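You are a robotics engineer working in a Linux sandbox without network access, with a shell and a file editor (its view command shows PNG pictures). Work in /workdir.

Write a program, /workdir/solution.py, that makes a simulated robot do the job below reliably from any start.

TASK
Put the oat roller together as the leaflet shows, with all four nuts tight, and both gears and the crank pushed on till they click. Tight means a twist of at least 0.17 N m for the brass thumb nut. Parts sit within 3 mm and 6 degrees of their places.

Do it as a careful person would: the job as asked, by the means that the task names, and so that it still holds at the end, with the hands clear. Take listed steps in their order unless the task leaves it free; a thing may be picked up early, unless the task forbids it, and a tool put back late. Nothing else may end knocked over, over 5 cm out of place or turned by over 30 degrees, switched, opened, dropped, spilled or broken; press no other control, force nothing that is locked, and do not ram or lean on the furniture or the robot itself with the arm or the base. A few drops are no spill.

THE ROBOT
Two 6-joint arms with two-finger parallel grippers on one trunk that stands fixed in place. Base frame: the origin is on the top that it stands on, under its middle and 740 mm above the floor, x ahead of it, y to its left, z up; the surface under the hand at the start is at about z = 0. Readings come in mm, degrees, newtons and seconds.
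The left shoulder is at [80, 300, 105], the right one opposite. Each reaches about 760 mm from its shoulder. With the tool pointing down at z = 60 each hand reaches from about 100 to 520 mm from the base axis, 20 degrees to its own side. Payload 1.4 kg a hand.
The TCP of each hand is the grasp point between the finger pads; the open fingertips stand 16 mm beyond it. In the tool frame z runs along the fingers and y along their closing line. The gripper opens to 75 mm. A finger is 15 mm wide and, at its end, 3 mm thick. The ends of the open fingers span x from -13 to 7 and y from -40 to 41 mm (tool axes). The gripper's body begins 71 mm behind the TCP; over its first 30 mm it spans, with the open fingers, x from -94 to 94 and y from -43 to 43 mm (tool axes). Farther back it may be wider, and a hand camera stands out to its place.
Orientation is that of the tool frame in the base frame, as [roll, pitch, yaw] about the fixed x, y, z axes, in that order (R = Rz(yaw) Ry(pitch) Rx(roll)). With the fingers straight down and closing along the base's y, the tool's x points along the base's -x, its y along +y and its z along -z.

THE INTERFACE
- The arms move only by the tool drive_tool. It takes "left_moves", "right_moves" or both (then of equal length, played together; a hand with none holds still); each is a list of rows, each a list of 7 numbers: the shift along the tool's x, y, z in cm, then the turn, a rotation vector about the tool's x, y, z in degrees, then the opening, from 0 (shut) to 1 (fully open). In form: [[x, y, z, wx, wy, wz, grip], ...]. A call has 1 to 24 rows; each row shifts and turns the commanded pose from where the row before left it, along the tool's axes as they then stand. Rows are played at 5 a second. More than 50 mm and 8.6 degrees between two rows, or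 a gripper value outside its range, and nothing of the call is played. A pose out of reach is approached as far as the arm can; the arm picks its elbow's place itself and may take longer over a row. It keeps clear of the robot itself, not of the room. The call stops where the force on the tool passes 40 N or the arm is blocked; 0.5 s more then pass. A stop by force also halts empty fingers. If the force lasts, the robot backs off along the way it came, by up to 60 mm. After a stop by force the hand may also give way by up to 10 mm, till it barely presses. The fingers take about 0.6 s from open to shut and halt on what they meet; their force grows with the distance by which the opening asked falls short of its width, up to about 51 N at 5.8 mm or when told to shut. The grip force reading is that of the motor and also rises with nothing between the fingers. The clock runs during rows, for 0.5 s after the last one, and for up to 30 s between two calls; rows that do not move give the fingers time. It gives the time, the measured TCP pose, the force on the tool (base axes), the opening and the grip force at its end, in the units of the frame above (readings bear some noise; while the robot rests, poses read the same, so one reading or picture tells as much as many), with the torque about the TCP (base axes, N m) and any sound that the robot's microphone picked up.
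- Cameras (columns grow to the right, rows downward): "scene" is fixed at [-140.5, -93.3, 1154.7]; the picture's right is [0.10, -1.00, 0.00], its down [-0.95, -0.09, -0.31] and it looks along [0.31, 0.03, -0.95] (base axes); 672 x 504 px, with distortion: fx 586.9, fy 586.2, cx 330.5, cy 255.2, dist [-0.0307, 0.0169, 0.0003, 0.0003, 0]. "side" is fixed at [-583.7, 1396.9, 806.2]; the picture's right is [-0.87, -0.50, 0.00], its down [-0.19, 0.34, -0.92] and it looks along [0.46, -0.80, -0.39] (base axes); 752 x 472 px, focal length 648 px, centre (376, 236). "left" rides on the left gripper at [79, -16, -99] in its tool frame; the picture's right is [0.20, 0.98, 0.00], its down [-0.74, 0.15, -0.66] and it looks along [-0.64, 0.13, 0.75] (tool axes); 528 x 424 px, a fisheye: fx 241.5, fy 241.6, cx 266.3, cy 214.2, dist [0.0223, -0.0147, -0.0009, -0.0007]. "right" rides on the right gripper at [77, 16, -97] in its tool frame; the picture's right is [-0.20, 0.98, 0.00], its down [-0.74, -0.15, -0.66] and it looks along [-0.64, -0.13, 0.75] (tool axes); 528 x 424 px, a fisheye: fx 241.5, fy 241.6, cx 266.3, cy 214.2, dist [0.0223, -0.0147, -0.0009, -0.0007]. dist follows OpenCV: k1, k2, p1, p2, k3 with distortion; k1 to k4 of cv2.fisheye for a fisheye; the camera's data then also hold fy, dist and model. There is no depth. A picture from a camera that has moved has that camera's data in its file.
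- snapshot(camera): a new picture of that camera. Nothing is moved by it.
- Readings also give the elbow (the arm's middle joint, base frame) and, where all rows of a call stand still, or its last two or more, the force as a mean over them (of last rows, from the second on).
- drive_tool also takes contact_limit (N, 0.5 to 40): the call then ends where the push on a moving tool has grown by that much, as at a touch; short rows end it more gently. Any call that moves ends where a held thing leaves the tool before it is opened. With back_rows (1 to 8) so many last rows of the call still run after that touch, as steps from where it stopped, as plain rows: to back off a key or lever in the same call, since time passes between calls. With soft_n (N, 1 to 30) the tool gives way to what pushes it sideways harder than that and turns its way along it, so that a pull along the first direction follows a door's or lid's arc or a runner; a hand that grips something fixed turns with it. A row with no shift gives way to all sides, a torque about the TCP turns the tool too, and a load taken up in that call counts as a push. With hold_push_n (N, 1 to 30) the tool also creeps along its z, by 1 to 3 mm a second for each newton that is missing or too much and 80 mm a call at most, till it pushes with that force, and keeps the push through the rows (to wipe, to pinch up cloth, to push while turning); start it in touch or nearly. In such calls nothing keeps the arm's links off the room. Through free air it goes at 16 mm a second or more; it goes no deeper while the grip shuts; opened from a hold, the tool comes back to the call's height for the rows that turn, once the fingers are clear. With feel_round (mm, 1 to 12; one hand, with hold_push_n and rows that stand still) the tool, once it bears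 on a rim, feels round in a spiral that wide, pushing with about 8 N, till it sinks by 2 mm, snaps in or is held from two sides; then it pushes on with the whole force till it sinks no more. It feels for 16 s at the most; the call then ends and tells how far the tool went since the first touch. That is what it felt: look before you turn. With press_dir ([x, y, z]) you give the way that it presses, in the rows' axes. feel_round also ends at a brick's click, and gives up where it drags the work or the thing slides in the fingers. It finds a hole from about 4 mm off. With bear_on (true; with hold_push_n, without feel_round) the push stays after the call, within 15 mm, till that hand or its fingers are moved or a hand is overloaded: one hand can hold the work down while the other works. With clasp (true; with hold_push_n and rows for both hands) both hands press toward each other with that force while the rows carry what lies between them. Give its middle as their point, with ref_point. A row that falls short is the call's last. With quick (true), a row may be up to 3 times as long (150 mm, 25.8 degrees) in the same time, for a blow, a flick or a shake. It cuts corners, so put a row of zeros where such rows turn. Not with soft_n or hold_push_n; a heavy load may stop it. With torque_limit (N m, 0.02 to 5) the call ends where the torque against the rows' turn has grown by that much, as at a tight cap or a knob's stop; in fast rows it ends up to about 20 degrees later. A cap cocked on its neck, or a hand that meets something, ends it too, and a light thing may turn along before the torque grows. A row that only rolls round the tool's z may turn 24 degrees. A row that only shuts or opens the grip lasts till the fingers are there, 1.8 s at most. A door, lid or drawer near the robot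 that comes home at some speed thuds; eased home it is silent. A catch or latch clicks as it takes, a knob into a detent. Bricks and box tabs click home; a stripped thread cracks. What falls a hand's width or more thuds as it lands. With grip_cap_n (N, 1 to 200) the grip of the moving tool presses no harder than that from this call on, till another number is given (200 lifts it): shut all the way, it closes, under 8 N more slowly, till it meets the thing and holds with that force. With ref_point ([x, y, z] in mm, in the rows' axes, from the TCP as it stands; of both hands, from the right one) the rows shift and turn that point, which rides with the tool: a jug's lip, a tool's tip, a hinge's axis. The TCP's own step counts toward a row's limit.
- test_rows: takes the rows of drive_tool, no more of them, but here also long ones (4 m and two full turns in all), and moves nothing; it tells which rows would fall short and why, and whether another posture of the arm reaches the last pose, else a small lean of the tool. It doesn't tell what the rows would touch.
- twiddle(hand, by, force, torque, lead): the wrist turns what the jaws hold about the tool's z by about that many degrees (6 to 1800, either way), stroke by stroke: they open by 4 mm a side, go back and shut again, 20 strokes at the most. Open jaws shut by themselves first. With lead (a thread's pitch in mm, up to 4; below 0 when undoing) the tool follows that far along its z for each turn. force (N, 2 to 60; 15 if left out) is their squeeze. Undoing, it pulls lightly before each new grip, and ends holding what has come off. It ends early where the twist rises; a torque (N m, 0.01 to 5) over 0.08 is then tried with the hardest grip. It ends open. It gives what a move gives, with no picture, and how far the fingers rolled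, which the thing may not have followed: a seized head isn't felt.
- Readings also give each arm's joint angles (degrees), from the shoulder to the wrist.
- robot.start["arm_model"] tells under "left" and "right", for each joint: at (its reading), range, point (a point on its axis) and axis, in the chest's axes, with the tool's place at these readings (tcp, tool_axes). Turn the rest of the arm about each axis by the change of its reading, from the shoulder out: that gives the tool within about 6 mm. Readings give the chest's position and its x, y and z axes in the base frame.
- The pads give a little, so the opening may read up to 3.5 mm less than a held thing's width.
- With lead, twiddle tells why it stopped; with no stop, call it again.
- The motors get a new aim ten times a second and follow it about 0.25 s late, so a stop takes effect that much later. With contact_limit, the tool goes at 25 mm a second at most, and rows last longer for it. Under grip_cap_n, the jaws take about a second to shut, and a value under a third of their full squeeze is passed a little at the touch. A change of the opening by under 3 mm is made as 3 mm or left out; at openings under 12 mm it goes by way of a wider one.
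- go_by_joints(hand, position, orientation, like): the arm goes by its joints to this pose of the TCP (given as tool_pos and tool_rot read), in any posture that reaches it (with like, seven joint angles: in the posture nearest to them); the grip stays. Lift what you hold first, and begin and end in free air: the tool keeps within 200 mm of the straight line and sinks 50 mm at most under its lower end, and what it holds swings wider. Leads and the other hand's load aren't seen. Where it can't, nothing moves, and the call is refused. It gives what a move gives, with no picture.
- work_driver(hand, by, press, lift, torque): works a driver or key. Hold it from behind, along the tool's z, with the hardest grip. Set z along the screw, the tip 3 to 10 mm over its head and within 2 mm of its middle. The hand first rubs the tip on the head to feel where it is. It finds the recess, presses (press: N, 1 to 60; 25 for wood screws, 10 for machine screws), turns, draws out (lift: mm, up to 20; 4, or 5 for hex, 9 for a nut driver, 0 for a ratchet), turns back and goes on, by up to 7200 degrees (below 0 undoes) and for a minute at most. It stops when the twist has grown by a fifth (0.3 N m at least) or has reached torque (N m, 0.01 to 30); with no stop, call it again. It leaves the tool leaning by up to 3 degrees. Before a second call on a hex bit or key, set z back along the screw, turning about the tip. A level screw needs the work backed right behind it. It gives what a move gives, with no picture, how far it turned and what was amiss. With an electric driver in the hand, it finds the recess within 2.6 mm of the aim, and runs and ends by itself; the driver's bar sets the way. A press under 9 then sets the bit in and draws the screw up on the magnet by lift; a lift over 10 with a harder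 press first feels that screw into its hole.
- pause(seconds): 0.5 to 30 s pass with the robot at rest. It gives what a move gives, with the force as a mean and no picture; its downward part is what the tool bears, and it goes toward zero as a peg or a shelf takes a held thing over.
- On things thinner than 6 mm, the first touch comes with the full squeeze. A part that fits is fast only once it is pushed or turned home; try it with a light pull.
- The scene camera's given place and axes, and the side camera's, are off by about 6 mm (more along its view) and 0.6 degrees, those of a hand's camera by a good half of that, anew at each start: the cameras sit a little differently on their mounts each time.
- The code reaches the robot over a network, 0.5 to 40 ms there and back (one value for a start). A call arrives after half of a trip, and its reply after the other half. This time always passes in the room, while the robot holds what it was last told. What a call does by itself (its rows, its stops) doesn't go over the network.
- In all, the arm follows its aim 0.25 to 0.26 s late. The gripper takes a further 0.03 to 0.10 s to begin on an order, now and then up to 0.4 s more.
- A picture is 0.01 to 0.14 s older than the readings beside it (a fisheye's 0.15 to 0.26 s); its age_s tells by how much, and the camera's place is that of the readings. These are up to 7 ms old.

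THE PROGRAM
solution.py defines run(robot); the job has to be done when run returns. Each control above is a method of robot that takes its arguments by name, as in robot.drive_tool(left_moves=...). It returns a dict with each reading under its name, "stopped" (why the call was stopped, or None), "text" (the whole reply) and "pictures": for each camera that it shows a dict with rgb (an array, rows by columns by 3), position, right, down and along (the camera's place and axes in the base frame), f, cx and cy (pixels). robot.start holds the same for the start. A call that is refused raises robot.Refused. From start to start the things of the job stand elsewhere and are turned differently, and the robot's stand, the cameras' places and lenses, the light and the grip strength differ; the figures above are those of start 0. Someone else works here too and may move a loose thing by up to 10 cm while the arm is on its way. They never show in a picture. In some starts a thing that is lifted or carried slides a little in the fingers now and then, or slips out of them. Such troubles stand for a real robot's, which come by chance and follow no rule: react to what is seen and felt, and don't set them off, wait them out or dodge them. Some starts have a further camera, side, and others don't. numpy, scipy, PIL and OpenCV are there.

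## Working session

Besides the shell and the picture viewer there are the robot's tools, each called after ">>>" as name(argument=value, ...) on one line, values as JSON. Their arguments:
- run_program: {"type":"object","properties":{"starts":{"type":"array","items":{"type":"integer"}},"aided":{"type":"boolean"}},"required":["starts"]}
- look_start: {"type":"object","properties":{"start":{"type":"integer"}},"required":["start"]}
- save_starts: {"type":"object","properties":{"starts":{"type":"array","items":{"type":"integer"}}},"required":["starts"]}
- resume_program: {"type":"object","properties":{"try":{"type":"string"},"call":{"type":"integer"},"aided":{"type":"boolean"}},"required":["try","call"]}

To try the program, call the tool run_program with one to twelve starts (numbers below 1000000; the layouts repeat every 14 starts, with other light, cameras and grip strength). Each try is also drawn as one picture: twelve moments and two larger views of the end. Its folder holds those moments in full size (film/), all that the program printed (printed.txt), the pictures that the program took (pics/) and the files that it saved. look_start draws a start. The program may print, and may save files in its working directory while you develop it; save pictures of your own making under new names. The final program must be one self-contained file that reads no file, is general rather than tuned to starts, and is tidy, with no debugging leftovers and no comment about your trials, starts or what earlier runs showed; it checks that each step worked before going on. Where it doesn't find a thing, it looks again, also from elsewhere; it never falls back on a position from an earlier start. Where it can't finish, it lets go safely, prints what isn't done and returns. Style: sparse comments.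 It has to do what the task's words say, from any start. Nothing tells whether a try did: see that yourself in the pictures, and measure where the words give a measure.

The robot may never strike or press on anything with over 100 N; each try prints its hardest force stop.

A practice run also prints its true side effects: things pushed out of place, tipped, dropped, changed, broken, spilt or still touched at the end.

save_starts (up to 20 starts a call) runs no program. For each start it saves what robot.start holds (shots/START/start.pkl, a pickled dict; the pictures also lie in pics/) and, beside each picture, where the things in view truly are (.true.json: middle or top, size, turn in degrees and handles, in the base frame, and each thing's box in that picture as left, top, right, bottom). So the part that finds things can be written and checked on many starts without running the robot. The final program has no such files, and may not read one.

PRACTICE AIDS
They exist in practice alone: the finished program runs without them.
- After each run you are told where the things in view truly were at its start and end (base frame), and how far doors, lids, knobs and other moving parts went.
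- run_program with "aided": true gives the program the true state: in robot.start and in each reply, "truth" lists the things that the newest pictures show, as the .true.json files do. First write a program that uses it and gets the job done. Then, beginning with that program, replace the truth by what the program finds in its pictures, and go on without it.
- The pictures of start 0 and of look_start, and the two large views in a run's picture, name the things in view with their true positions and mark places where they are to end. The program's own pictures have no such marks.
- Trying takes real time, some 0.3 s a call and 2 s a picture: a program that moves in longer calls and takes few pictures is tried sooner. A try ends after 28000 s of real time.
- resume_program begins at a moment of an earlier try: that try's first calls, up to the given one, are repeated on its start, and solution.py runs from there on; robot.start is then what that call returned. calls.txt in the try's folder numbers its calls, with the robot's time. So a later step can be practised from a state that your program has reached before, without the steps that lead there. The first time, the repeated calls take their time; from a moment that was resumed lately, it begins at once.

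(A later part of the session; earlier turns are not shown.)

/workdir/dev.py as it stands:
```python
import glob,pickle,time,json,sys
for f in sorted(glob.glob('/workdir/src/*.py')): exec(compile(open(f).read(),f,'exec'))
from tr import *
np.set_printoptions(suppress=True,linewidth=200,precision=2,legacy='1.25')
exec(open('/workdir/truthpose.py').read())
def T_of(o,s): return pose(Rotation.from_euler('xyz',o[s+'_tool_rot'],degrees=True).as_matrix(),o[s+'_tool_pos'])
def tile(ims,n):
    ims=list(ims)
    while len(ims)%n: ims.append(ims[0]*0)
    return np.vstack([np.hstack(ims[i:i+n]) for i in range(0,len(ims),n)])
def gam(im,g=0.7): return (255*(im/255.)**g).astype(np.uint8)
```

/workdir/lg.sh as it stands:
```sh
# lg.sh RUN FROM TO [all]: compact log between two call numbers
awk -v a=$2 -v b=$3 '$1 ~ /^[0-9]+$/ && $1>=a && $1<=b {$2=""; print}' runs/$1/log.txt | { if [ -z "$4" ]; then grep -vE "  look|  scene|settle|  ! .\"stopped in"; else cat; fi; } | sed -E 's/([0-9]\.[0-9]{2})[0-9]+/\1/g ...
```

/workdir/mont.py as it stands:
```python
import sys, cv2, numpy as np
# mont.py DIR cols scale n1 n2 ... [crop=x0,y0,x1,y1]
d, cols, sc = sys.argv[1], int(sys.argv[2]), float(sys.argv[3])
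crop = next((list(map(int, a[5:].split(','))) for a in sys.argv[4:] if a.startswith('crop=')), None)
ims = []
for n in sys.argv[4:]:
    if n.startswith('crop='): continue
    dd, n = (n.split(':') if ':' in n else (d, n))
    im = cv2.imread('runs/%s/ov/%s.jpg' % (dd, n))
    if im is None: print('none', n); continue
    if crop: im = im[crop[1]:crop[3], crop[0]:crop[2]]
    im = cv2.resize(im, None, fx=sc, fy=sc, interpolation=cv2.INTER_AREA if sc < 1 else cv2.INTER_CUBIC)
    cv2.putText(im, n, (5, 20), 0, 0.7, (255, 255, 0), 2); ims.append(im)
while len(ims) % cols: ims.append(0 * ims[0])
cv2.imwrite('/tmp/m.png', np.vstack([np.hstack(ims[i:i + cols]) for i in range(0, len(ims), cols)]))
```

```bash
cd /workdir; cat src/h_find.py src/i_a_scout.py
```

```text
# ---------------------------------------------------------------- finding things

# Brightness, red over green and green over blue (logarithms, against the table), and how busy the picture is there.
TONES = np.array([
    [(0.0, 0.0, 0.0, 0.14), (0.08, 0.025, 0.047, 0.11)], [(-1.06, -0.05, -0.1, 0.3), (0.39, 0.11, 0.18, 0.2)],
    [(-0.79, -0.15, 0.14, 0.38), (0.37, 0.14, 0.13, 0.1)], [(-0.73, 0.48, 0.28, 0.36), (0.28, 0.24, 0.27, 0.16)],
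    [(-0.25, 0.12, 0.42, 0.44), (0.24, 0.08, 0.42, 0.06)], [(-0.01, -0.07, -0.1, 0.39), (0.2, 0.06, 0.11, 0.07)],
    [(-0.15, -0.05, -0.08, 0.41), (0.23, 0.08, 0.13, 0.07)], [(-0.28, 0.12, 0.23, 0.42), (0.27, 0.08, 0.21, 0.08)]], np.float32)
LEVELS = np.array([0, 12, 21, 38, 58, 79, 130, 200, 263])
CELL = 5
TWO_WAYS = ('base', 'frame', 'cradle', 'box')
TUMBLES = {'frame': ((-1, 0, 0), (1, 0, 0)), 'box': ((-1, 0, 0), (1, 0, 0), (0, 1, 0), (0, 0, 1)),
           'bar': ((1, 0, 0),), 'nut': ((1, 0, 0), (0, 0, 1)), 'white gear': ((1, 0, 0),), 'brass gear': ((1, 0, 0),),
           'crank': ((-1, 0, 0),), 'hopper': ((1, 0, 0), (0, 1, 0), (0, 0, 1))}
EVERYWHERE = ((-300, -1050), (1100, 1050))


class Shot:
    """A picture kept for searching, with the robot masked out."""

    def __init__(self, world, eye, pic):
        self.world, self.eye, self.q, self.view = world, eye, eye.q, View(pic)
        lens, I = self.view.lens, inv(eye.camera)
        rays = lens.rays(np.mgrid[1.5:lens.h:4, 1.5:lens.w:4][::-1].transpose(1, 2, 0))
        balls = [FIXED_BALLS, np.c_[FOOT_PLATES[::3], np.full(len(FOOT_PLATES[::3]), 10)]]
        balls += [np.column_stack(arm_balls(h, h.q, h is not eye)) + [0, 0, 0, 6 if h.settled else 18] for h in world.hands]
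        balls = np.vstack(balls)
        C = apply(I, balls[:, :3])
        far = np.linalg.norm(C, axis=1)
        seen = far > balls[:, 3] + (70 if eye in world.hands else 0)
        limit = np.sqrt(far ** 2 - np.minimum(balls[:, 3], far) ** 2)[seen]
        self.robot = np.array([(row @ C[seen].T > limit).any(-1) for row in rays])
        self.view.free = self.full_size(~self.robot)
        if eye in world.hands:
            M = inv(eye.pose) @ eye.camera
            self.robot |= hand_shape(round(eye.opening)).hides(M[:3, 3], apply(M, 400 * rays.reshape(-1, 3)), 2).reshape(rays.shape[:2])
        self.robot |= rays[..., 2] < 0.47

    def full_size(self, mask):
        return cv2.resize(mask.astype(np.uint8), self.view.rgb.shape[1::-1], interpolation=cv2.INTER_NEAREST)

    def refresh(self):
        """Takes up the latest camera estimate, and masks the things that are known."""
        self.camera = self.eye.camera_at(self.q)
        self.view.free = self.full_size(~self.robot)
        for thing in self.world.known:
            self.cover(thing)

    def cover(self, thing):
        for corners in thing.shape.corners:
            P = corners if len(corners) > 8 else (corners + np.linspace(0, 0.5, 5)[:, None, None, None] * (corners[:, None] - corners))
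            P = apply(inv(self.camera) @ thing.pose, P.reshape(-1, 3))
            P = P[unit(P)[:, 2] > 0.2]
            if len(P):
                cv2.fillConvexPoly(self.view.free, cv2.convexHull(np.round(self.view.lens.project(P)).astype(np.int32)), 0)

    def sharpness(self, P):
        """How much the picture can tell about these points (0 to 1), and their pixels."""
        Pc = apply(inv(self.camera), P)
        uv = self.view.lens.project(Pc)
        fine = np.minimum(1.5 * self.view.lens.fx / np.linalg.norm(Pc, axis=-1), 1) ** 2
        return fine * self.view.inside(Pc, uv), uv

    @cached_property
    def paints(self):
        """How well each pixel agrees with each paint (0 to 1)."""
        corners = np.array([t.middle[:2] for t in self.world.known] + [(-60, 0), (200, 0), (60, 200), (60, -200)])
        table = np.c_[self.world.rng.dirichlet(np.full(len(corners), 0.2), 3000) @ corners, np.zeros(3000)]
        weight, uv = self.sharpness(table)
        tone = np.log(self.view.soft + 6) @ np.array([[0.5, 1, 0], [0.5, -1, 1], [0, 0, -1]], np.float32)
        if np.count_nonzero(weight) < 30:
            return None
        plain = np.median(lookup(tone, uv[weight > 0]), 0)
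        tone -= plain
        busy = cv2.GaussianBlur(np.linalg.norm(self.view.field(0), axis=2), (0, 0), 3)
        light, red, yellow = tone.transpose(2, 0, 1)
        bare = np.float32((busy < 0.25) & (light > -0.75) & (yellow > -0.08 - 0.3 * np.minimum(light, 0)) & (red < 0.1 - 0.12 * light))
        local = cv2.GaussianBlur(bare[..., None] * tone, (0, 0), 16) / (cv2.GaussianBlur(bare, (0, 0), 16)[..., None] + 0.03)
        tone = np.dstack([tone - local, busy])
        odds = np.dstack([np.prod(1 + ((tone - mean) / sd) ** 2 / 5, 2) ** -1.5 / np.sqrt(sd.prod()) for mean, sd in TONES])
        return np.uint8(255 * odds / odds.max(2, keepdims=True))


class Guise:
    """One way in which a kind of thing can lie, with sample points (x, y, level, paint) of how it looks from above."""

    def __init__(self, kind, rest=np.eye(4), stock=()):
        self.shape, self.stock = shape_of(kind, stock), stock
        rest = shift(*-apply(rest, self.shape.middle)[:2]) @ rest
        self.rest = shift(z=max(-apply(rest, self.shape.hull)[:, 2].min(), 0)) @ rest
        P, paint = self.shape.skin
        top = np.random.default_rng(0).permutation(len(P))[:1500]
        top = top[~self.shape.hides(apply(inv(self.rest), (0, 0, 5000)), P[top], -0.4)]
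        P, paint = apply(self.rest, P[top]), paint[top]
        level = np.abs(P[:, 2:] - LEVELS).argmin(1)
        near = np.flatnonzero(np.abs(P[:, 2] - LEVELS[level]) < 8)
        shares = np.sqrt(np.bincount(paint[near]))
        near = np.concatenate([near[paint[near] == k][:int(60 * share / shares.sum())] for k, share in enumerate(shares)])
        self.inner, self.level, self.paint = P[near, :2], level[near], paint[near]
        eye = apply(inv(self.rest), (0, 0, 5000))
        P = self.shape.edges(eye)
        P, D = (x[~self.shape.hides(eye, P)] for x in (apply(self.rest, P), self.shape.along @ self.rest[:3, :3].T))
        level = np.abs(P[:, 2:] - LEVELS).argmin(1)
        near = np.random.default_rng(0).permutation(np.flatnonzero((np.abs(P[:, 2] - LEVELS[level]) < 8) & (np.abs(D[:, 2]) < 0.1)))[:70]
        self.edge, self.edge_level, self.edge_way = P[near, :2], level[near], np.arctan2(D[near, 0], -D[near, 1])
        flat = apply(self.rest, self.shape.hull)[:, :2]
        sides, ways = ConvexHull(flat).equations, unit(rz(np.arange(-30, 330, 30.0))[:, :2, 0] * np.ptp(flat, axis=0))
        reach = ((11 - sides[:, 2]) / np.maximum(ways @ sides[:, :2].T, 1e-6)).min(1)
        self.outer = (ways * reach[:, None]).reshape(4, 3, 2)
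        self.outer_level = level[cKDTree(P[:, :2]).query(self.outer)[1]]
        self.radius = np.linalg.norm(flat, axis=1).max()
        upright = abs(self.rest[2, 2]) > 0.99
        span = 1 if kind in ROUND and upright else 180 if upright and kind in ('base', 'bar', 'hopper', 'lid') else 360
        self.yaws = np.linspace(0, span, int(span / np.clip(520 / self.radius, 5, 15)) or 1, endpoint=False)


def resting(shape, down):
    """How a shape lies on the face of its hull that is met going `down` from its centre."""
    faces = ConvexHull(shape.hull).equations
    normal = faces[np.argmin(faces[:, :3] @ down / (faces @ np.r_[shape.centre, 1])), :3]
    side = unit(np.cross(normal, (0.01, 1, 0.01) if abs(normal[1]) < 0.7 else (1, 0, 0)))
    return pose([side, np.cross(side, normal), -normal])


@lru_cache(None)
def guises(kind, fallen=False):
    if fallen:
        return guises(kind) + [Guise(kind, resting(shape_of(kind), down)) for down in TUMBLES.get(kind, ())]
    if kind == 'cradle':
        return [Guise(kind, stock=stock) for stock in (ROLLERS, ROLLERS[::-1])]
    return [Guise(kind, rx(a)) for a in (90, -90)] if kind == 'crank' else [Guise(kind)]


class Chart:
    """The paints seen at each place and height over a part of the table, pooled over some shots."""

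    def __init__(self, world, shots, area):
        self.world = world
        for shot in shots:
            shot.refresh()
        self.shots = [shot for shot in shots if shot.paints is not None]
        self.x, self.y = (np.arange(lo, hi, CELL, np.float32) for lo, hi in zip(*area))
        self.paints = np.zeros((len(LEVELS), len(PAINTS), len(self.x), len(self.y)), np.float32)
        self.edges = np.zeros((len(LEVELS), len(self.x), len(self.y)), np.complex64)
        for paints, edges, z in zip(self.paints, self.edges, LEVELS):
            P = np.dstack([*np.meshgrid(self.x, self.y, indexing='ij'), np.full(edges.shape, z, np.float32)])
            total = np.full(edges.shape, 0.04, np.float32)
            for shot in self.shots:
                weight, uv = map(np.float32, shot.sharpness(P))
                for k in (0, 4):
                    paints[k:k + 4] += cv2.remap(shot.paints[..., k:k + 4], uv, None, cv2.INTER_LINEAR).transpose(2, 0, 1) * weight
                field = cv2.remap(shot.view.field(1.8), uv, None, cv2.INTER_LINEAR).view(np.complex64)[..., 0]
                across = np.sqrt(field).conj()
                across = sum((across * d).real * k for d, k in zip(np.gradient(uv.view(np.complex64)[..., 0]), (1, 1j)))
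                edges += across ** 2 / (np.abs(across) ** 2 + 1e-9) * np.abs(field) * weight
                total += weight
            paints /= 255 * total
            edges /= total

    def mean(self, maps, points, yaw):
        """For each place, the mean of the maps at the points of a thing that lies there."""
        total = np.zeros((len(self.x), len(self.y)), np.float32)
        for image, (i, j) in zip(maps, np.round(points @ rz(yaw)[:2, :2].T / CELL).astype(int)):
            h, w = max(len(self.x) - abs(i), 0), max(len(self.y) - abs(j), 0)
            total[max(-i, 0):, max(-j, 0):][:h, :w] += image[max(i, 0):, max(j, 0):][:h, :w]
        return total / len(points)

    def fits(self, guise):
        """For each yaw and place: how well the thing's paints show with bare table on all four sides, and its edges as well."""
        @lru_cache(30)
        def across(level, sector):
            return np.ascontiguousarray((self.edges[level] * np.complex64(np.exp(-2j * np.pi * sector / 12))).real)

        P = self.paints
        around = np.maximum(P[:, 0], 0.7 * P[:, -1]) * (1 - 0.7 * P[:, np.bincount(guise.paint).argmax()])
        around += 0.5 * np.maximum(1 - 2 * P.max(1), 0) + 0.05
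        around = np.maximum(around, around[0])
        inner = [P[level, paint] for level, paint in zip(guise.level, guise.paint)]
        sides = [([around[level] for level in levels], points) for levels, points in zip(guise.outer_level, guise.outer)]
        colours, scores = np.zeros((2, len(guise.yaws), len(self.x), len(self.y)), np.uint8)
        for k, yaw in enumerate(guise.yaws):
            colour = self.mean(inner, guise.inner, yaw) * np.prod([self.mean(*side, yaw) for side in sides], 0) ** 0.25
            sectors = np.round((guise.edge_way + np.radians(yaw)) * 12 / np.pi).astype(int) % 12
            edges = self.mean(map(across, guise.edge_level, sectors), guise.edge, yaw) + 0.1
            colours[k], scores[k] = np.clip([200 * colour, 400 * colour * edges], 0, 255)
        return colours, scores

    def candidates(self, guise, count, hints):
        """Likely poses, the hinted ones among them, each with its colour score."""
        x, y = self.x[:, None], self.y
        colours, scores = self.fits(guise)
        if guise.shape is shape_of('leaflet', ()):
            for layer, facing in zip(scores, np.radians(guise.yaws)):
                layer *= x * np.cos(facing) + y * np.sin(facing) > 250
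        else:
            scores *= (np.hypot(x - 60, np.abs(y) - 300) < 880) & (x > -250)
        best, found = scores.max(0), []
        for T in hints:
            flat = T @ inv(guise.rest)
            i, j = np.abs(self.x - flat[0, 3]).argmin(), np.abs(self.y - flat[1, 3]).argmin()
            if flat[2, 2] > 0.99:
                found.append((colours[:, max(i - 1, 0):i + 2, max(j - 1, 0):j + 2].max() / 200, T))
        for thing in self.world.known:
            for x, y, z, r in np.c_[apply(thing.pose, thing.shape.balls[:, :3]), thing.shape.balls[:, 3]]:
                cv2.circle(best, (int((y - self.y[0]) / CELL), int((x - self.x[0]) / CELL)), int(r / CELL), 0, -1)
        for _ in range(count):
            i, j = np.unravel_index(best.argmax(), best.shape)
            if best[i, j] < 20:
                break
            cv2.circle(best, (int(j), int(i)), int(guise.radius / CELL) + 1, 0, -1)
            n = int(guise.radius / CELL / 3)
            i, j = max(i - n, 0), max(j - n, 0)
            near = scores[:, i:i + 2 * n + 1, j:j + 2 * n + 1]
            by_yaw = near.max((1, 2))
            peaks = (by_yaw >= np.roll(by_yaw, 1)) & (by_yaw >= np.roll(by_yaw, -1)) & (by_yaw > 0.75 * by_yaw.max())
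            for k in sorted(np.flatnonzero(peaks), key=by_yaw.__getitem__, reverse=True)[:4]:
                a, b = np.unravel_index(near[k].argmax(), near[k].shape)
                found.append((colours[k, i + a, j + b] / 200, shift(self.x[i + a], self.y[j + b]) @ rz(guise.yaws[k]) @ guise.rest))
        return found

    def tracks(self, shape, T, count):
        """A shape's edges in the shots that show it best, each with a weight."""
        worth = np.array([shot.sharpness(apply(T, shape.point[::8]))[0].mean() for shot in self.shots])
        found = [(Track(self.shots[k].view, shape, inv(self.shots[k].camera) @ T, []), worth[k]) for k in np.argsort(-worth)[:count]]
        return [(track, weight) for track, weight in found if len(track.shown) > 15]

    def edge_fit(self, guise, T):
        """Slides and turns a pose onto the edges seen: (score, pose)."""
        score, free = 0.0, np.eye(6)[:, 2:5] * [0.1 * (len(guise.yaws) > 1), *[2.5 + guise.radius / 16] * 2]
        for scale in (1, 0.4):
            flat, tracks = pose(T[:3, :3].T, guise.shape.middle), self.tracks(guise.shape, T, 4)
            if not tracks:
                return 0.0, T
            parts = [(track.view, *track.slide(90, self.world.rng), weight) for track, weight in tracks]
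            score, g = search([(view, uv, angle * weight, J @ adjoint(flat) @ free * scale) for view, uv, angle, J, weight in parts],
                              self.world.rng, 400, 2)
            T = nudge(T @ flat, free * scale @ g) @ inv(flat)
            if score < 0.15:
                break
        return score, T

    def match(self, shape, T, only=None):
        """The share of a shape's edges (or of `only` some) that the shots show just where they belong."""
        slack = adjoint(shift(*shape.middle)) @ np.diag(spread(0.3, 1.2) ** 2) @ adjoint(shift(*shape.middle)).T
        hits, total = 0.0, 0.03
        for track, weight in self.tracks(shape, T, 6):
            track.measure(track.Z, 3)
            change = np.zeros(6)
            for blur in (1.3, 0.9, 0.7, 0.6):
                H, b = track.normal_equations(change, blur)
                change = np.linalg.solve(H + inv(slack), b)
            share = track.share * (1 if only is None else only[track.shown])
            weight *= min(share.sum() / 12, 1)
            hits, total = hits + weight * np.minimum(track.hit * 1.6, 1) @ share / (share.sum() + 1e-6), total + weight
        return hits / total

    def crowded(self, guise, T):
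        P = apply(T, guise.shape.skin[0][::5])
        near = [t for t in self.world.known if np.linalg.norm(t.middle - P.mean(0)) < t.shape.radius + guise.shape.radius]
        return any(np.mean(t.shape.depth(apply(inv(t.pose), P)).min(1) < 0.5) > 0.12 for t in near)

    def take(self, thing, guise, T):
        self.world.put_on_table(thing, T, 2, 2)
        for kind, at in zip(guise.stock, CRADLE_SEATS):
            self.world.put(self.world.of(kind)[0], T @ shift(0, *at), None, spread((0.01, 0.3, 1.5), (3, 2, 0.3)))
        for shot, member in product(self.shots, [thing, *self.world.of(*guise.stock)]):
            shot.cover(member)

    def lead(self, first, second):
        """By how much one (guise, pose) shows better than another, judged by the edges that they do not share."""
        points = [apply(T, guise.shape.edges(apply(inv(T), T[:3, 3] + (0, 0, 900)))) for guise, T in (first, second)]
        a, b = (self.match(guise.shape, T, cKDTree(others).query(own)[0] > 2.5)
                for (guise, T), own, others in zip((first, second), points, points[::-1]))
        return a - b

    def stop_shown(self, T):
        """How plainly the back stop's face shows as a dark strip, with the base at T; below zero if it does not."""
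        total = 0.0
        for shot in self.shots:
            y = 59.5 if apply(inv(T), shot.camera[:3, 3])[1] < 62 else 66
            rows = [(y, 18.8), (y, 21.5), (y, 24.5), (y, 27.5), (y, 30), (46, 18.8)]
            (seen, face), (also, beside) = (shot.sharpness(apply(T, [[(x, *row) for x in xs] for row in rows]))
                                            for xs in (range(-22, 23, 4), (-58, -50, -42, -34, 34, 42, 50, 58)))
            if np.mean(seen > 0) > 0.85 and np.mean(also > 0) > 0.85:
                a, b = (np.median(np.log(lookup(shot.view.soft, uv).mean(-1) + 6), 1) for uv in (face, beside))
                darker, pixels = (b - a)[:-1].max() - max(b[-1] - a[-1], 0), np.linalg.norm(face[0] - face[4], axis=1).mean()
                total += np.clip(darker - 0.12, -0.08, 0.3) * min(pixels / 4, 1) ** 2
        return total

    def best_twin(self, kind, guise, T):
        """Of a pose and its look-alikes, the one that shows best, and its lead over the next."""
        about = T @ inv(guise.rest) @ shift(-7 * (kind == 'frame'))
        turned = about @ rz(180) @ inv(about) @ T
        if kind == 'base':
            leads = self.stop_shown(T) - self.stop_shown(turned)
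        else:
            turned = self.edge_fit(guise, turned)[1]
            leads = self.lead((guise, T), (guise, turned))
        T = turned if leads < 0 else T
        if guise.stock:
            guise = max(guises(kind), key=lambda g: self.stock_fit(g, T))
        return guise, T, abs(leads)

    def stock_fit(self, guise, T):
        """How much brighter the fluted roller's place is than the black one's."""
        light = {kind: np.zeros(2) for kind in ROLLERS}
        for shot, (kind, at) in product(self.shots, zip(guise.stock, CRADLE_SEATS)):
            weight, uv = shot.sharpness(apply(T @ shift(0, *at), [(x, 0, 8) for x in range(-20, 21, 4)]))
            light[kind] += weight @ np.log(lookup(shot.view.soft, uv).mean(1) + 6), weight.sum() + 1e-6
        return np.divide(*light['fluted roller']) - np.divide(*light['black roller'])

    def ranked(self, kind, count, hints, fallen):
        found = []
        for guise in guises(kind, fallen):
            for colour, T in self.candidates(guise, count, hints):
                edges, T = self.edge_fit(guise, T)
                match = self.match(guise.shape, T) if edges > 0.12 else 0
                if match > 0.5:
                    found.append((0.4 * colour + edges + 0.6 * match - 0.03 * (guise not in guises(kind)), guise, T))
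                self.tried(kind, colour, edges, match, T)  #D
        return sorted(found, key=lambda f: -f[0])

    def find(self, things, least):
        """Places those of the lost things that show clearly, large ones first."""
        for kind in COUNT:
            wanted = [t for t in things if t.kind == kind and t.lost and not (kind in ROLLERS and self.world.of('cradle')[0].lost)]
            hints = [t.pose for t in wanted if t.pose[:2, 3].any()]
            count, fallen = len(wanted) + 4 + 4 * (kind == 'brass gear'), any(t.dropped for t in wanted)
            for score, guise, T in self.ranked(kind, count, hints, fallen) if wanted else []:
                if wanted and score > least and not self.crowded(guise, T):
                    thing = wanted.pop()
                    thing.sure = 1.0
                    if kind in TWO_WAYS and guise in guises(kind):
                        guise, T, thing.sure = self.best_twin(kind, guise, T)
                    self.take(thing, guise, T)


# ---------------------------------------------------------------- keeping track of things

LOOKOUTS = (((-15, 75, 82, 60, 110), (5, 60, -50)), ((15, 45, 82, 60, 110), (35, -20)), ((-15, 75, 82, 120, -110), (110, 50, -10)))


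def flat_axes(thing):
    return pose(thing.pose[:3, :3].T, thing.shape.middle)


class Scout:
    def __init__(self, robot):
        self.robot, self.world = robot, World()
        self.arms = [Arm(robot, self.world, side) for side in ('left', 'right')]
        self.scene = FixedEye(self.world, robot.start['pictures']['scene'])
        self.base, self.table, self.reserved = self.world.of('base')[0], None, []
        self.tried, self.poised = None, []

    def loose(self, *kinds):
        """The parts that still lie about, of some kinds or of all."""
        return [t for t in self.world.of(*(kinds or SEATS)) if t.parent is None and not t.lost]

    def park(self, arm, avoid=None):
        """Puts an arm up out of the way, and clear of the spheres `avoid`."""
        parked, room = np.abs(arm.target[1:] - PARKED).max() < 2, Room(arm)

        def space(yaw):
            C, r = arm_balls(arm, np.r_[yaw, PARKED])
            if room.ball_gaps(np.r_[yaw, PARKED][None]).min() < 15:
                return -np.inf
            return 0 if avoid is None else min((cdist(C, avoid[0]) - r[:, None] - avoid[1])[5:].min(), 70)

        yaw = max([arm.target[0]] * int(parked) + [-15, -40, 10, -65, 35, -90], key=space)
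        if not parked or yaw != arm.target[0]:
            arm.travel(np.r_[yaw, PARKED])

    def go(self, arm, q, grip=None):
        for other in self.arms:
            if other is not arm:
                self.park(other, arm_balls(arm, q))
        arm.travel(q, grip)

    def shoot(self, eye):
        if eye is self.scene:
            shot = Shot(self.world, eye, self.robot.snapshot(camera='scene')['pictures']['scene'])
            self.world.observe(eye, shot.view)
            scene_log(self, shot)  #D
        else:
            shot = Shot(self.world, eye, eye.picture())
            eye.look(shot.view)
        return shot

    def find(self, things, shots, area, least=0.66):
        for thing in things:
            thing.lost = True
        Chart(self.world, [shot for shot in shots if shot.eye.settled], area).find(things, least)
        log('find', *['%s %s' % (t.kind, '--' if t.lost else '%s %d %.2f' % (np.round(t.pose[:2, 3]), yaw_of(t.pose), t.sure)) for t in things])  #D
        return not any(thing.lost for thing in things)

    def survey(self):
        shots = [] if self.scene.settled else [Shot(self.world, self.scene, self.robot.start['pictures']['scene'])]
        for arm in self.arms:
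            arm.follow([np.r_[arm.q[0], PARKED[:4], arm.q[5]], np.r_[-45, PARKED]], 42)
        shots.append(self.shoot(self.scene))
        self.scene.settled = True
        self.find(self.world.things, shots, EVERYWHERE, 0.88)
        for thing in self.world.known:
            self.world.tie(thing, self.scene)
        self.search(self.world.things, shots)
        corners = [apply(t.pose, t.shape.hull) for t in self.world.things] + [FOOT_PLATES, [(-48, 0, 0)]]
        self.table = ConvexHull(np.vstack(corners)[:, :2]).equations
        for thing in self.world.of(*TWO_WAYS):
            if thing.sure < (0.4 if thing is self.base else 0.2):
                self.refind(thing, shots)

    def search(self, things, shots):
        """Looks over the whole table, from more and more places, until these things are found."""
        for posture, yaws in LOOKOUTS:
            for arm, yaw in product(self.arms, yaws):
                q = np.r_[yaw, posture]
                if Room(arm, alone=True).ball_gaps(q[None]).min() > 15:
                    self.go(arm, q, 75)
                    shots.append(self.shoot(arm))
            if self.find(things, shots, EVERYWHERE):
                return
        raise Trouble('not found: ' + ', '.join(thing.kind for thing in things if thing.lost))

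    def vantage(self, spot, distance, shun=()):
        """Brings a hand's camera to where it sees a spot well, from another side than the places `shun`; returns the arm."""
        views = (rz(np.arange(0, 360, 30.0))[:, None] @ ry(np.arange(12, 70, 14.0)) @ rx(180)).reshape(-1, 4, 4)
        views = (views[:, None] @ rz(np.arange(0, 360, 45.0))).reshape(-1, 4, 4)
        cost = 4 * (1 + views[:, 2, 2]) + sum(np.clip(12 * (views[:, :3, 2] @ unit(spot - eye) - 0.75), 0, 3) for eye in shun)
        found = []
        for arm in self.arms:
            G = shift(*spot) @ views @ shift(z=-distance) @ rx(-15) @ inv(arm.mount)
            Q = arm.joints_for(G, False)[0]
            total, i = Room(arm, alone=True).best(G[:, None], cost + np.abs(Q - arm.q).sum(1) / 300 + 9 * (G[:, 2, 3] < 105), 110, 200)
            if i is not None:
                found.append((total, arm, Q[i]))
        if not found:
            raise Trouble('a place cannot be looked at')
        _, arm, q = min(found, key=lambda f: f[0])
        self.go(arm, q, 75)
        return arm

    def refind(self, thing, shots=()):
        """Looks for a thing round its last place, and then everywhere, until it is plain how it lies."""
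        spot, shots, eyes, missed = thing.middle, list(shots), [], 0
        things = [thing, *self.world.of(*ROLLERS)] if thing.kind == 'cradle' else [thing]
        if not shots:
            shots.append(self.shoot(self.scene))
            self.find(things, shots, (spot[:2] - 330, spot[:2] + 330), 0.8)
        for _ in range(6):
            if thing.lost and missed >= 2:
                thing.dropped, eyes, missed = thing.kind in TUMBLES, [], 0
                self.search(things, shots)
            spot = spot if thing.lost else thing.middle
            arm = self.vantage(spot, 300 if thing.lost else 230 if thing.shape.radius > 25 else 170, eyes)
            thing.lost = True
            eyes.append(arm.camera[:3, 3])
            shots.append(self.shoot(arm))
            if not self.find(things, shots, (spot[:2] - 240, spot[:2] + 240)):
                missed += 1
            elif len(eyes) > thing.dropped and thing.sure > (0.3 if thing is self.base else 0.15) or len(eyes) > 2 + (thing is self.base):
                thing.dropped = False
                return
        if thing.lost:
            raise Trouble('not found: ' + thing.kind)

    def review(self):
        """Finds anew what is lost, or no longer shows where it was."""
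        view, gone = self.shoot(self.scene).view, [t for t in self.world.things if t.lost]
        for thing in self.loose() + [self.base]:
            if thing.match is not None:
                gone += [thing] * (thing.match < min(0.3, thing.shown - 0.2))
                thing.shown = thing.match
        for thing in gone:
            log('GONE', thing.kind, thing.lost, thing.match, np.round(thing.middle))  #D
            if any(t.parent is thing for t in self.world.things):
                self.world.widen(self.scene, view, thing, [spread((0, 0, k / 3), (k, k, 0)) for k in (6, 15, 40)], flat_axes(thing))
            else:
                self.refind(thing)

    def sight(self, arm, thing):
        arm.look()
        self.world.widen(arm, arm.view, thing, [spread((0, 0, thing.turn_shows * k / 1.5), (k, k, 0)) for k in (4, 11)], flat_axes(thing))
        if (thing.match or 0) < 0.38:
            thing.lost = not any(t.parent is thing for t in self.world.things)
            raise Trouble('the %s is not where it was' % thing.kind)
```

```bash
cd /workdir; export OMP_NUM_THREADS=1 OPENBLAS_NUM_THREADS=1; python3 mont.py 027_start19 3 1 183 186 222 47 49 56; ls runs/027_start19/pics | head -5; cat src/d_parts.py
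```

```text
000_left.json
000_left.png
000_right.json
000_right.png
000_scene.json


# ---------------------------------------------------------------- the kit
# Kit frame: origin under the middle of the base, x along the rollers toward the gears, y toward the back stop.

PLATE, FRAME_TOP, BAR_TOP, STUD_TOP, SHAFT_Z = 20.0, 102.0, 112.0, 124.0, 96.5
STUD_X, STUD_Y, ROLLER_Y = 39.0, 42.0, 16.0
STUDS = [(a * STUD_X, b * STUD_Y) for a in (-1, 1) for b in (-1, 1)]
CRADLE_SEATS = ((-30, 25.5), (30, 25.5))


def add_walls(s, lo, hi, wall, paint):
    def ring(x, y, z):
        return [(-x, -y, z), (x, -y, z), (x, y, z), (-x, y, z)]
    loops = [(ring(x, y, z), ring(x - wall, y - wall, z)) for x, y, z in (lo, hi)]
    for k in range(4):
        s.loft(*[[out[k - 1], out[k], inner[k], inner[k - 1]] for out, inner in loops], paint)


def add_roller(s, kind, at=(0, 0)):
    fluted = kind == 'fluted roller'
    s.rod(0, -30, 30, 15.5, 'steel' if fluted else 'dark', at).rod(0, -46, -30, 4.9, 'steel', at)
    s.rod(0, 30, 72 if fluted else 48, 4.9, 'steel', at)
    if not fluted:
        s.rod(0, 48, 58.5, 4, 'steel', at)


@lru_cache(None)
def shape_of(kind, stock=()):
    s = Shape(1.5 if kind in ('nut', 'white gear', 'brass gear') else 2.5)
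    if kind == 'base':
        s.box((-85, 85), (-72, 72), (4, 18.8), 'dark').box((-26, 26), (59.5, 66), (18.8, 30), 'dark')
        for at in STUDS:
            s.rod(2, 18.8, STUD_TOP, 2.9, 'steel', at)
    elif kind == 'frame':
        s.box((-7.9, 7.9), (-54, 54), (0, 71.5), 'green').box((7.9, 22), (-54, 54), (0, 6), 'green')
        s.prism(0, -7.9, 7.9, [(-10.5, 71.5), (10.5, 71.5), (10.5, 80), (8.5, 82), (-8.5, 82), (-10.5, 80)], 'green')
        s.loft(*[[(x, -46, 6), (x, 46, 6), (x, 3, 58), (x, -3, 58)] for x in (7.9, 10.6)], 'green', False)
        for a in (-1, 1):
            s.prism(0, -7.9, 7.9, [(a * 21.5, 71.5), (a * 54, 71.5), (a * 54, 82), (a * 23.5, 82), (a * 21.5, 80)], 'green')
            s.hole(2, 82, 3.9, (0, a * STUD_Y))
    elif kind == 'bar':
        s.box((-8, 8), (-54, 54), (0, 9.8), 'steel').rod(2, 9.8, 21, 2.3, 'steel')
        s.hole(2, 9.8, 3.8, (0, -STUD_Y)).hole(2, 9.8, 3.8, (0, STUD_Y))
    elif kind == 'nut':
        s.rod(2, 4, 15, 11.75, 'brass').hole(2, 15, 3.1).rod(2, 0, 4, 7, 'brass').hole(2, 0, 3.1)
    elif kind == 'white gear':
        s.rod(2, 0, 12, 17.6, 'white').hole(2, 12, 3.8).hole(2, 0, 3.8)
    elif kind == 'brass gear':
        s.rod(2, 0, 12, 14.2, 'brass').hole(2, 12, 5).hole(2, 0, 5)
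    elif kind in ROLLERS:
        add_roller(s, kind)
    elif kind == 'crank':
        s.rod(0, 0, 17, 10.8, 'green').hole(0, 0, 5).box((11.2, 17), (-6.5, 6.5), (-55, 0), 'green')
        s.rod(0, 11.2, 17, 6.5, 'green', (0, -55)).rod(0, 21, 58, 11, 'wood', (0, -55), rims=(False, False))
        s.rod(0, 58, 61, 11, 'wood', (0, -55), 8, rims=(False, True))
    elif kind == 'hopper':
        levels = [(30, 20.6, 0), (30, 20.6, 26), (54, 46, 66), (54, 46, 76)]
        for lo, hi in zip(levels, levels[1:]):
            add_walls(s, lo, hi, 3, 'white')
        for a in (-1, 1):
            s.box((a * 30, a * 47), (-20, 20), (0, 4.5), 'white').hole(2, 4.5, 3.6, (a * STUD_X, 0))
    elif kind == 'lid':
        s.box((-56, 56), (-48, 48), (6, 10.8), 'red').box((-49, 49), (-41, 41), (0, 6), 'red').rod(2, 15, 33, 12.5, 'red')
    elif kind == 'box':
        add_walls(s, (29, 58.4, 0), (29, 58.4, 40), 4.4, 'wood')
        s.box((-25, 25), (-55, 55), (0, 4), 'wood').rod(1, -77.5, -62.5, 9.4, 'red', (22, 0))
        s.rod(1, -62.5, -58.4, 5.5, 'red', (22, 0))
    elif kind == 'cradle':
        s.box((-50, 50), (-48, 48), (0, 4), 'wood')
        for x in ((-44, -34), (34, 44)):
            s.box(x, (-48, 48), (4, 20.5), 'wood')
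            for y in ((-48, -37.4), (-22.6, 22.6), (37.4, 48)):
                s.box(x, y, (20.5, 29.5), 'wood')
        for roller, at in zip(stock, CRADLE_SEATS):
            add_roller(s, roller, at)
    elif kind == 'leaflet':
        s.step = 12
        s.prism(1, -213, 213, [(0, 0), (263, 152), (0, 152)], 'steel')
    return s.done()


GEARS = ('white gear', 'brass gear')
ROLLERS = ('fluted roller', 'black roller')
ROUND, CLICKING = ('nut', *GEARS), (*GEARS, 'crank')
COUNT = {'base': 1, 'leaflet': 1, 'lid': 1, 'hopper': 1, 'frame': 2, 'cradle': 1, 'fluted roller': 1, 'black roller': 1,
         'box': 1, 'crank': 1, 'bar': 2, 'white gear': 1, 'brass gear': 1, 'nut': 4}
WEIGHT = {'frame': 4.0, 'bar': 1.3, 'fluted roller': 3.5, 'black roller': 3.5, 'hopper': 0.8, 'lid': 0.8,
          'box': 0.6, 'crank': 0.6}


# ---------------------------------------------------------------- the hand (tool frame)

FINGER = [(15.4, 5.5, -5, 0, 3.1, 3.1), (0, 5.7, -18.4, 0, 5.4, 5), (-30.6, 6.5, -46, 2, 14.5, 4), (-60, 6.1, -80, 3.6, 28, 15)]
FINGER_BULK = [(16, 7, -7, 0, 3.2, 3.2), (0, 7, -21, 0, 5.8, 5.8), (-31, 7.5, -49, 0, 15, 12), (-71, 8, -94, 0, 32, 30)]


def camera_mount(sign):
    R = np.array([[-sign * 0.2029, -0.7385, -0.6430], [0.9792, -sign * 0.1531, -sign * 0.1331], [0, -0.6566, 0.7542]])
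    u, _, vt = np.linalg.svd(R)
    return pose(u @ vt, (79.0, sign * 16.4, -99.5))


def add_fingers(s, sections, opening):
    for side in (-1, 1):
        loops = [[(x, side * (opening / 2 + y), z) for x, y in ((front, inner), (front, outer), (back, rear), (back, inner))]
                 for z, front, back, inner, outer, rear in sections]
        for a, b in zip(loops, loops[1:]):
            s.loft(a, b, 'dark', False)
            s.marks += [s._along(p, q) for p, q in zip(a, b)]
        s.marks += [s._along(loops[0][k], loops[0][k - 1]) for k in range(4)]
    s.lines = s.marks[:1]


@lru_cache(64)
def finger_shape(opening):
    s = Shape(1.5)
    add_fingers(s, FINGER, opening)
    return s.done()


@lru_cache(256)
def hand_shape(opening, sign=None):
    """The room that the hand takes; with sign, that arm's camera is included."""
    s = Shape(12)
    add_fingers(s, FINGER_BULK, opening)
    half = max(45, opening / 2 + 32)
    s.box((-94, 8), (-half, half), (-84, -62), 'dark').box((-88, 0), (-48, 48), (-100, -84), 'dark')
    s.rod(2, -200, -100, 33, 'dark', (-44, 0))
    if sign:
        y = sign * 16.4
        s.box((60, 99), (y - 17, y + 17), (-120, -82), 'dark').box((-20, 70), sorted((-sign * 8, y + sign * 7)), (-124, -96), 'dark')
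    return s.done()
```

View /tmp/m.png

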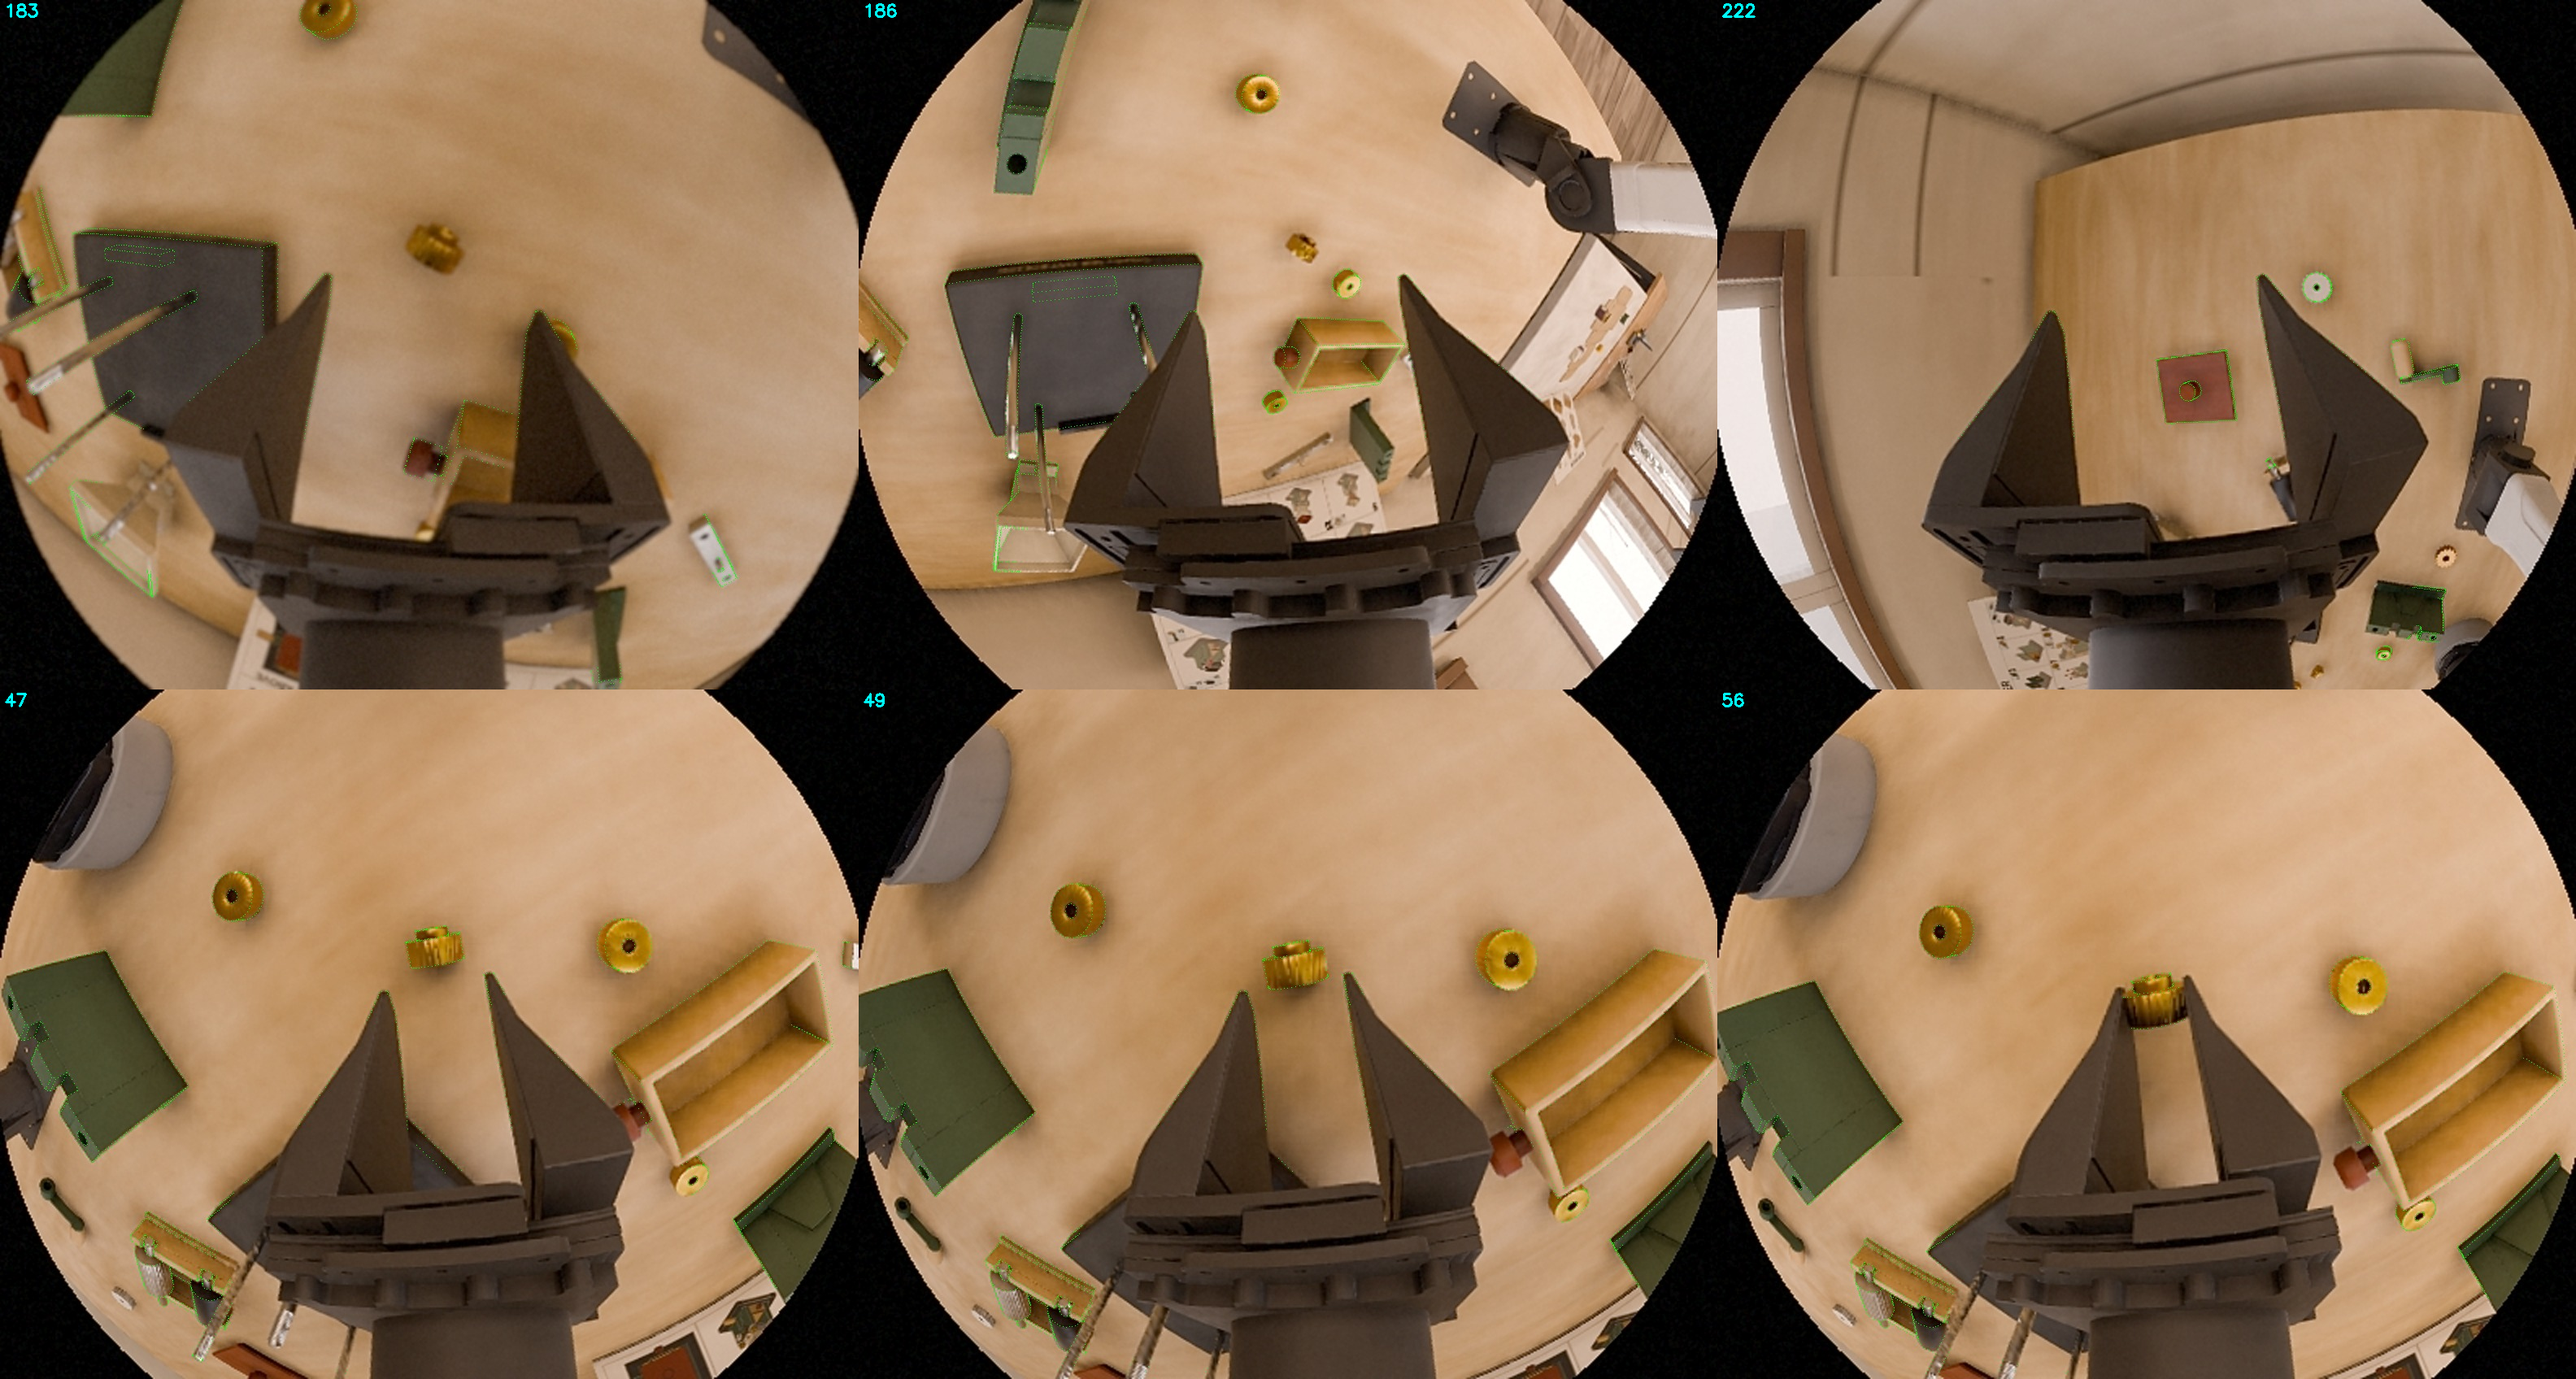

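```bash
cd /workdir; W=260 sh lg.sh 027_start19 0 26 all | grep -v cand; for s in 14 16 18; do grep -E "find base" runs/027_start$s/log.txt | cut -c1-80; done; cat stoptest.py
```

```text
3  scene
3  find base [318. -32.] 96 1.00 leaflet [606. 232.] 1 1.00 lid [ 474. -344.] 10 1.00 hopper [510. -92.] 161 1.00 frame [501. 247.] -172 1.00 frame [127. -69.] -92 1.00 cradle -- fluted roller -- black roller -- box [324. 212.] 0 1.00 crank -- bar -- bar [373.
5  look left pic5 [19.1 2.3] bas65 lid83 hop50 fra84 fra79 box69 bar87 bra79 nut75 nut79 nut67 F87
7  look left pic7 [13.6 1.3] bas65 lid85 fra79 bra72 nut46 F85
9  look left pic9 [4.1 0.5] bas67 hop37 fra80 box67 bar67 nut80 nut84 nut73 nut83 F66
12  look right pic12 [3.7 1.3] bas75 lid95 hop81 fra75 fra87 box83 bar90 bra93 nut95 nut80 nut77 nut90 F78
14  look right pic14 [9.7 1.3] bas71 fra80 fra95 box79 bar95 nut86 nut74 nut80 F89
16  look right pic16 [2.3 0.3] bas75 lid95 hop80 fra89 bra90 nut70 F92
16  find base [323. -40.] 96 1.00 leaflet [612. 224.] 1 1.00 lid [ 480. -353.] 11 1.00 hopper [516. -99.] 161 1.00 frame [505. 239.] -171 1.00 frame [131. -77.] -91 1.00 cradle [ 303. -242.] -56 1.00 fluted roller [ 278. -259.] -56 1.00 black roller [ 328. -22
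16  STEP OK survey [] clock 53.0
17  scene bas71 lid91 hop84 fra87 fra92 cra79 flu78 bla77 box77 cra72 bar-- bar85 whi-- bra100 nut95 nut91 nut90 nut84
17  CHECKPOINT drop17 call 17
17  PICK nut left [520. 424. -0.] tool z [ 0.25 0.07 -0.97] x [-0.93 -0.25 -0.26] centre [ 0. 0. 11.] cost 0.37 0.93 6
20  look left pic20 [4.2 0.7] fra62 bar57 nut75 F98
22  look left pic22 [0.2 0.1] fra67 bar86 nut87 F98
3 33 find base [211. -84.] 3 1.00 leaflet [552. 176.] 0 1.00 lid [ 308. -472.] 4
16 104 find base [213. -93.] 2 1.00 leaflet [553. 164.] 0 1.00 lid [ 301. -479.]
3 29 find base [ 225. -320.] 116 1.00 leaflet [562. -59.] -5 1.00 lid [ 457. -71
16 95 find base [ 222. -331.] 116 1.00 leaflet [560. -68.] -4 1.00 lid [ 457. -7
3 32 find base [ 277. -199.] 178 1.00 leaflet [619.  43.] 0 1.00 lid [ 503. -463
16 101 find base [ 276. -177.] 178 1.00 leaflet [618.  67.] 0 1.00 lid [ 501. -4
exec(open('dev.py').read())
import re
from PIL import Image
LAY=pickle.load(open('layouts.pkl','rb'))
def load_pic(f):
    p=json.load(open(f[:-4]+'.json')); p['rgb']=np.array(Image.open(f).convert('RGB')); return p
def log(*a): pass
for d in sys.argv[1:]:
    ck=[f for f in (d+'/ck_frame.pkl', d+'/ck_nut.pkl') if os.path.exists(f)]
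    if not ck: continue
    job=restore(ck[0],None); W=job.world
    m=re.findall(r'find base \[ *(-?\d+)\. +(-?\d+)\.\] (-?\d+)',open(d+'/log.txt').read())[1]
    x,y,a=map(float,m); true=yaw_of(dict(LAY[int(d.split('start')[1])%14])['base'])
    if abs((a-true+180)%360-180)>90: a+=180
    for t in W.things: t.lost=True; t.parent=None
    for h in job.arms: h.q=np.r_[-45,PARKED]; h.opening=h.grip=75.; h.load=0
    out=[]
    for f in sorted(glob.glob(d+'/pics/0[0-9][0-9]_*.png')):
        cam=f.split('_')[-1][:-4]
        if cam=='side' or '000_' in f: continue
        pic=load_pic(f)
        eye=job.scene if cam=='scene' else job.arms[cam=='right']
        if cam!='scene': eye.q=eye.chain.inverse(camera_pose(pic)@inv(eye.mount))[0]
        shot=Shot(W,eye,pic); shot.paints=1
        ch=Chart.__new__(Chart); ch.world=W; shot.refresh(); ch.shots=[shot]
        g=guises('base')[0]; s,T=ch.edge_fit(g,shift(x,y)@rz(a))
        if s>0.2 and ch.match(g.shape,T)>0.55:
            out.append('%s%s %.2f/%.2f'%(f.split('/')[-1][:3],cam[0],ch.stop_shown(T),ch.stop_shown(T@rz(180))))
        if cam!='scene': eye.q=np.r_[-45,PARKED]
    print(d,' '.join(out),flush=True)
```

```bash
cd /workdir; python3 mont.py 027_start19 3 0.8 5 7 9 12 14 16 20 22 30
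```

```text
(no output)
```

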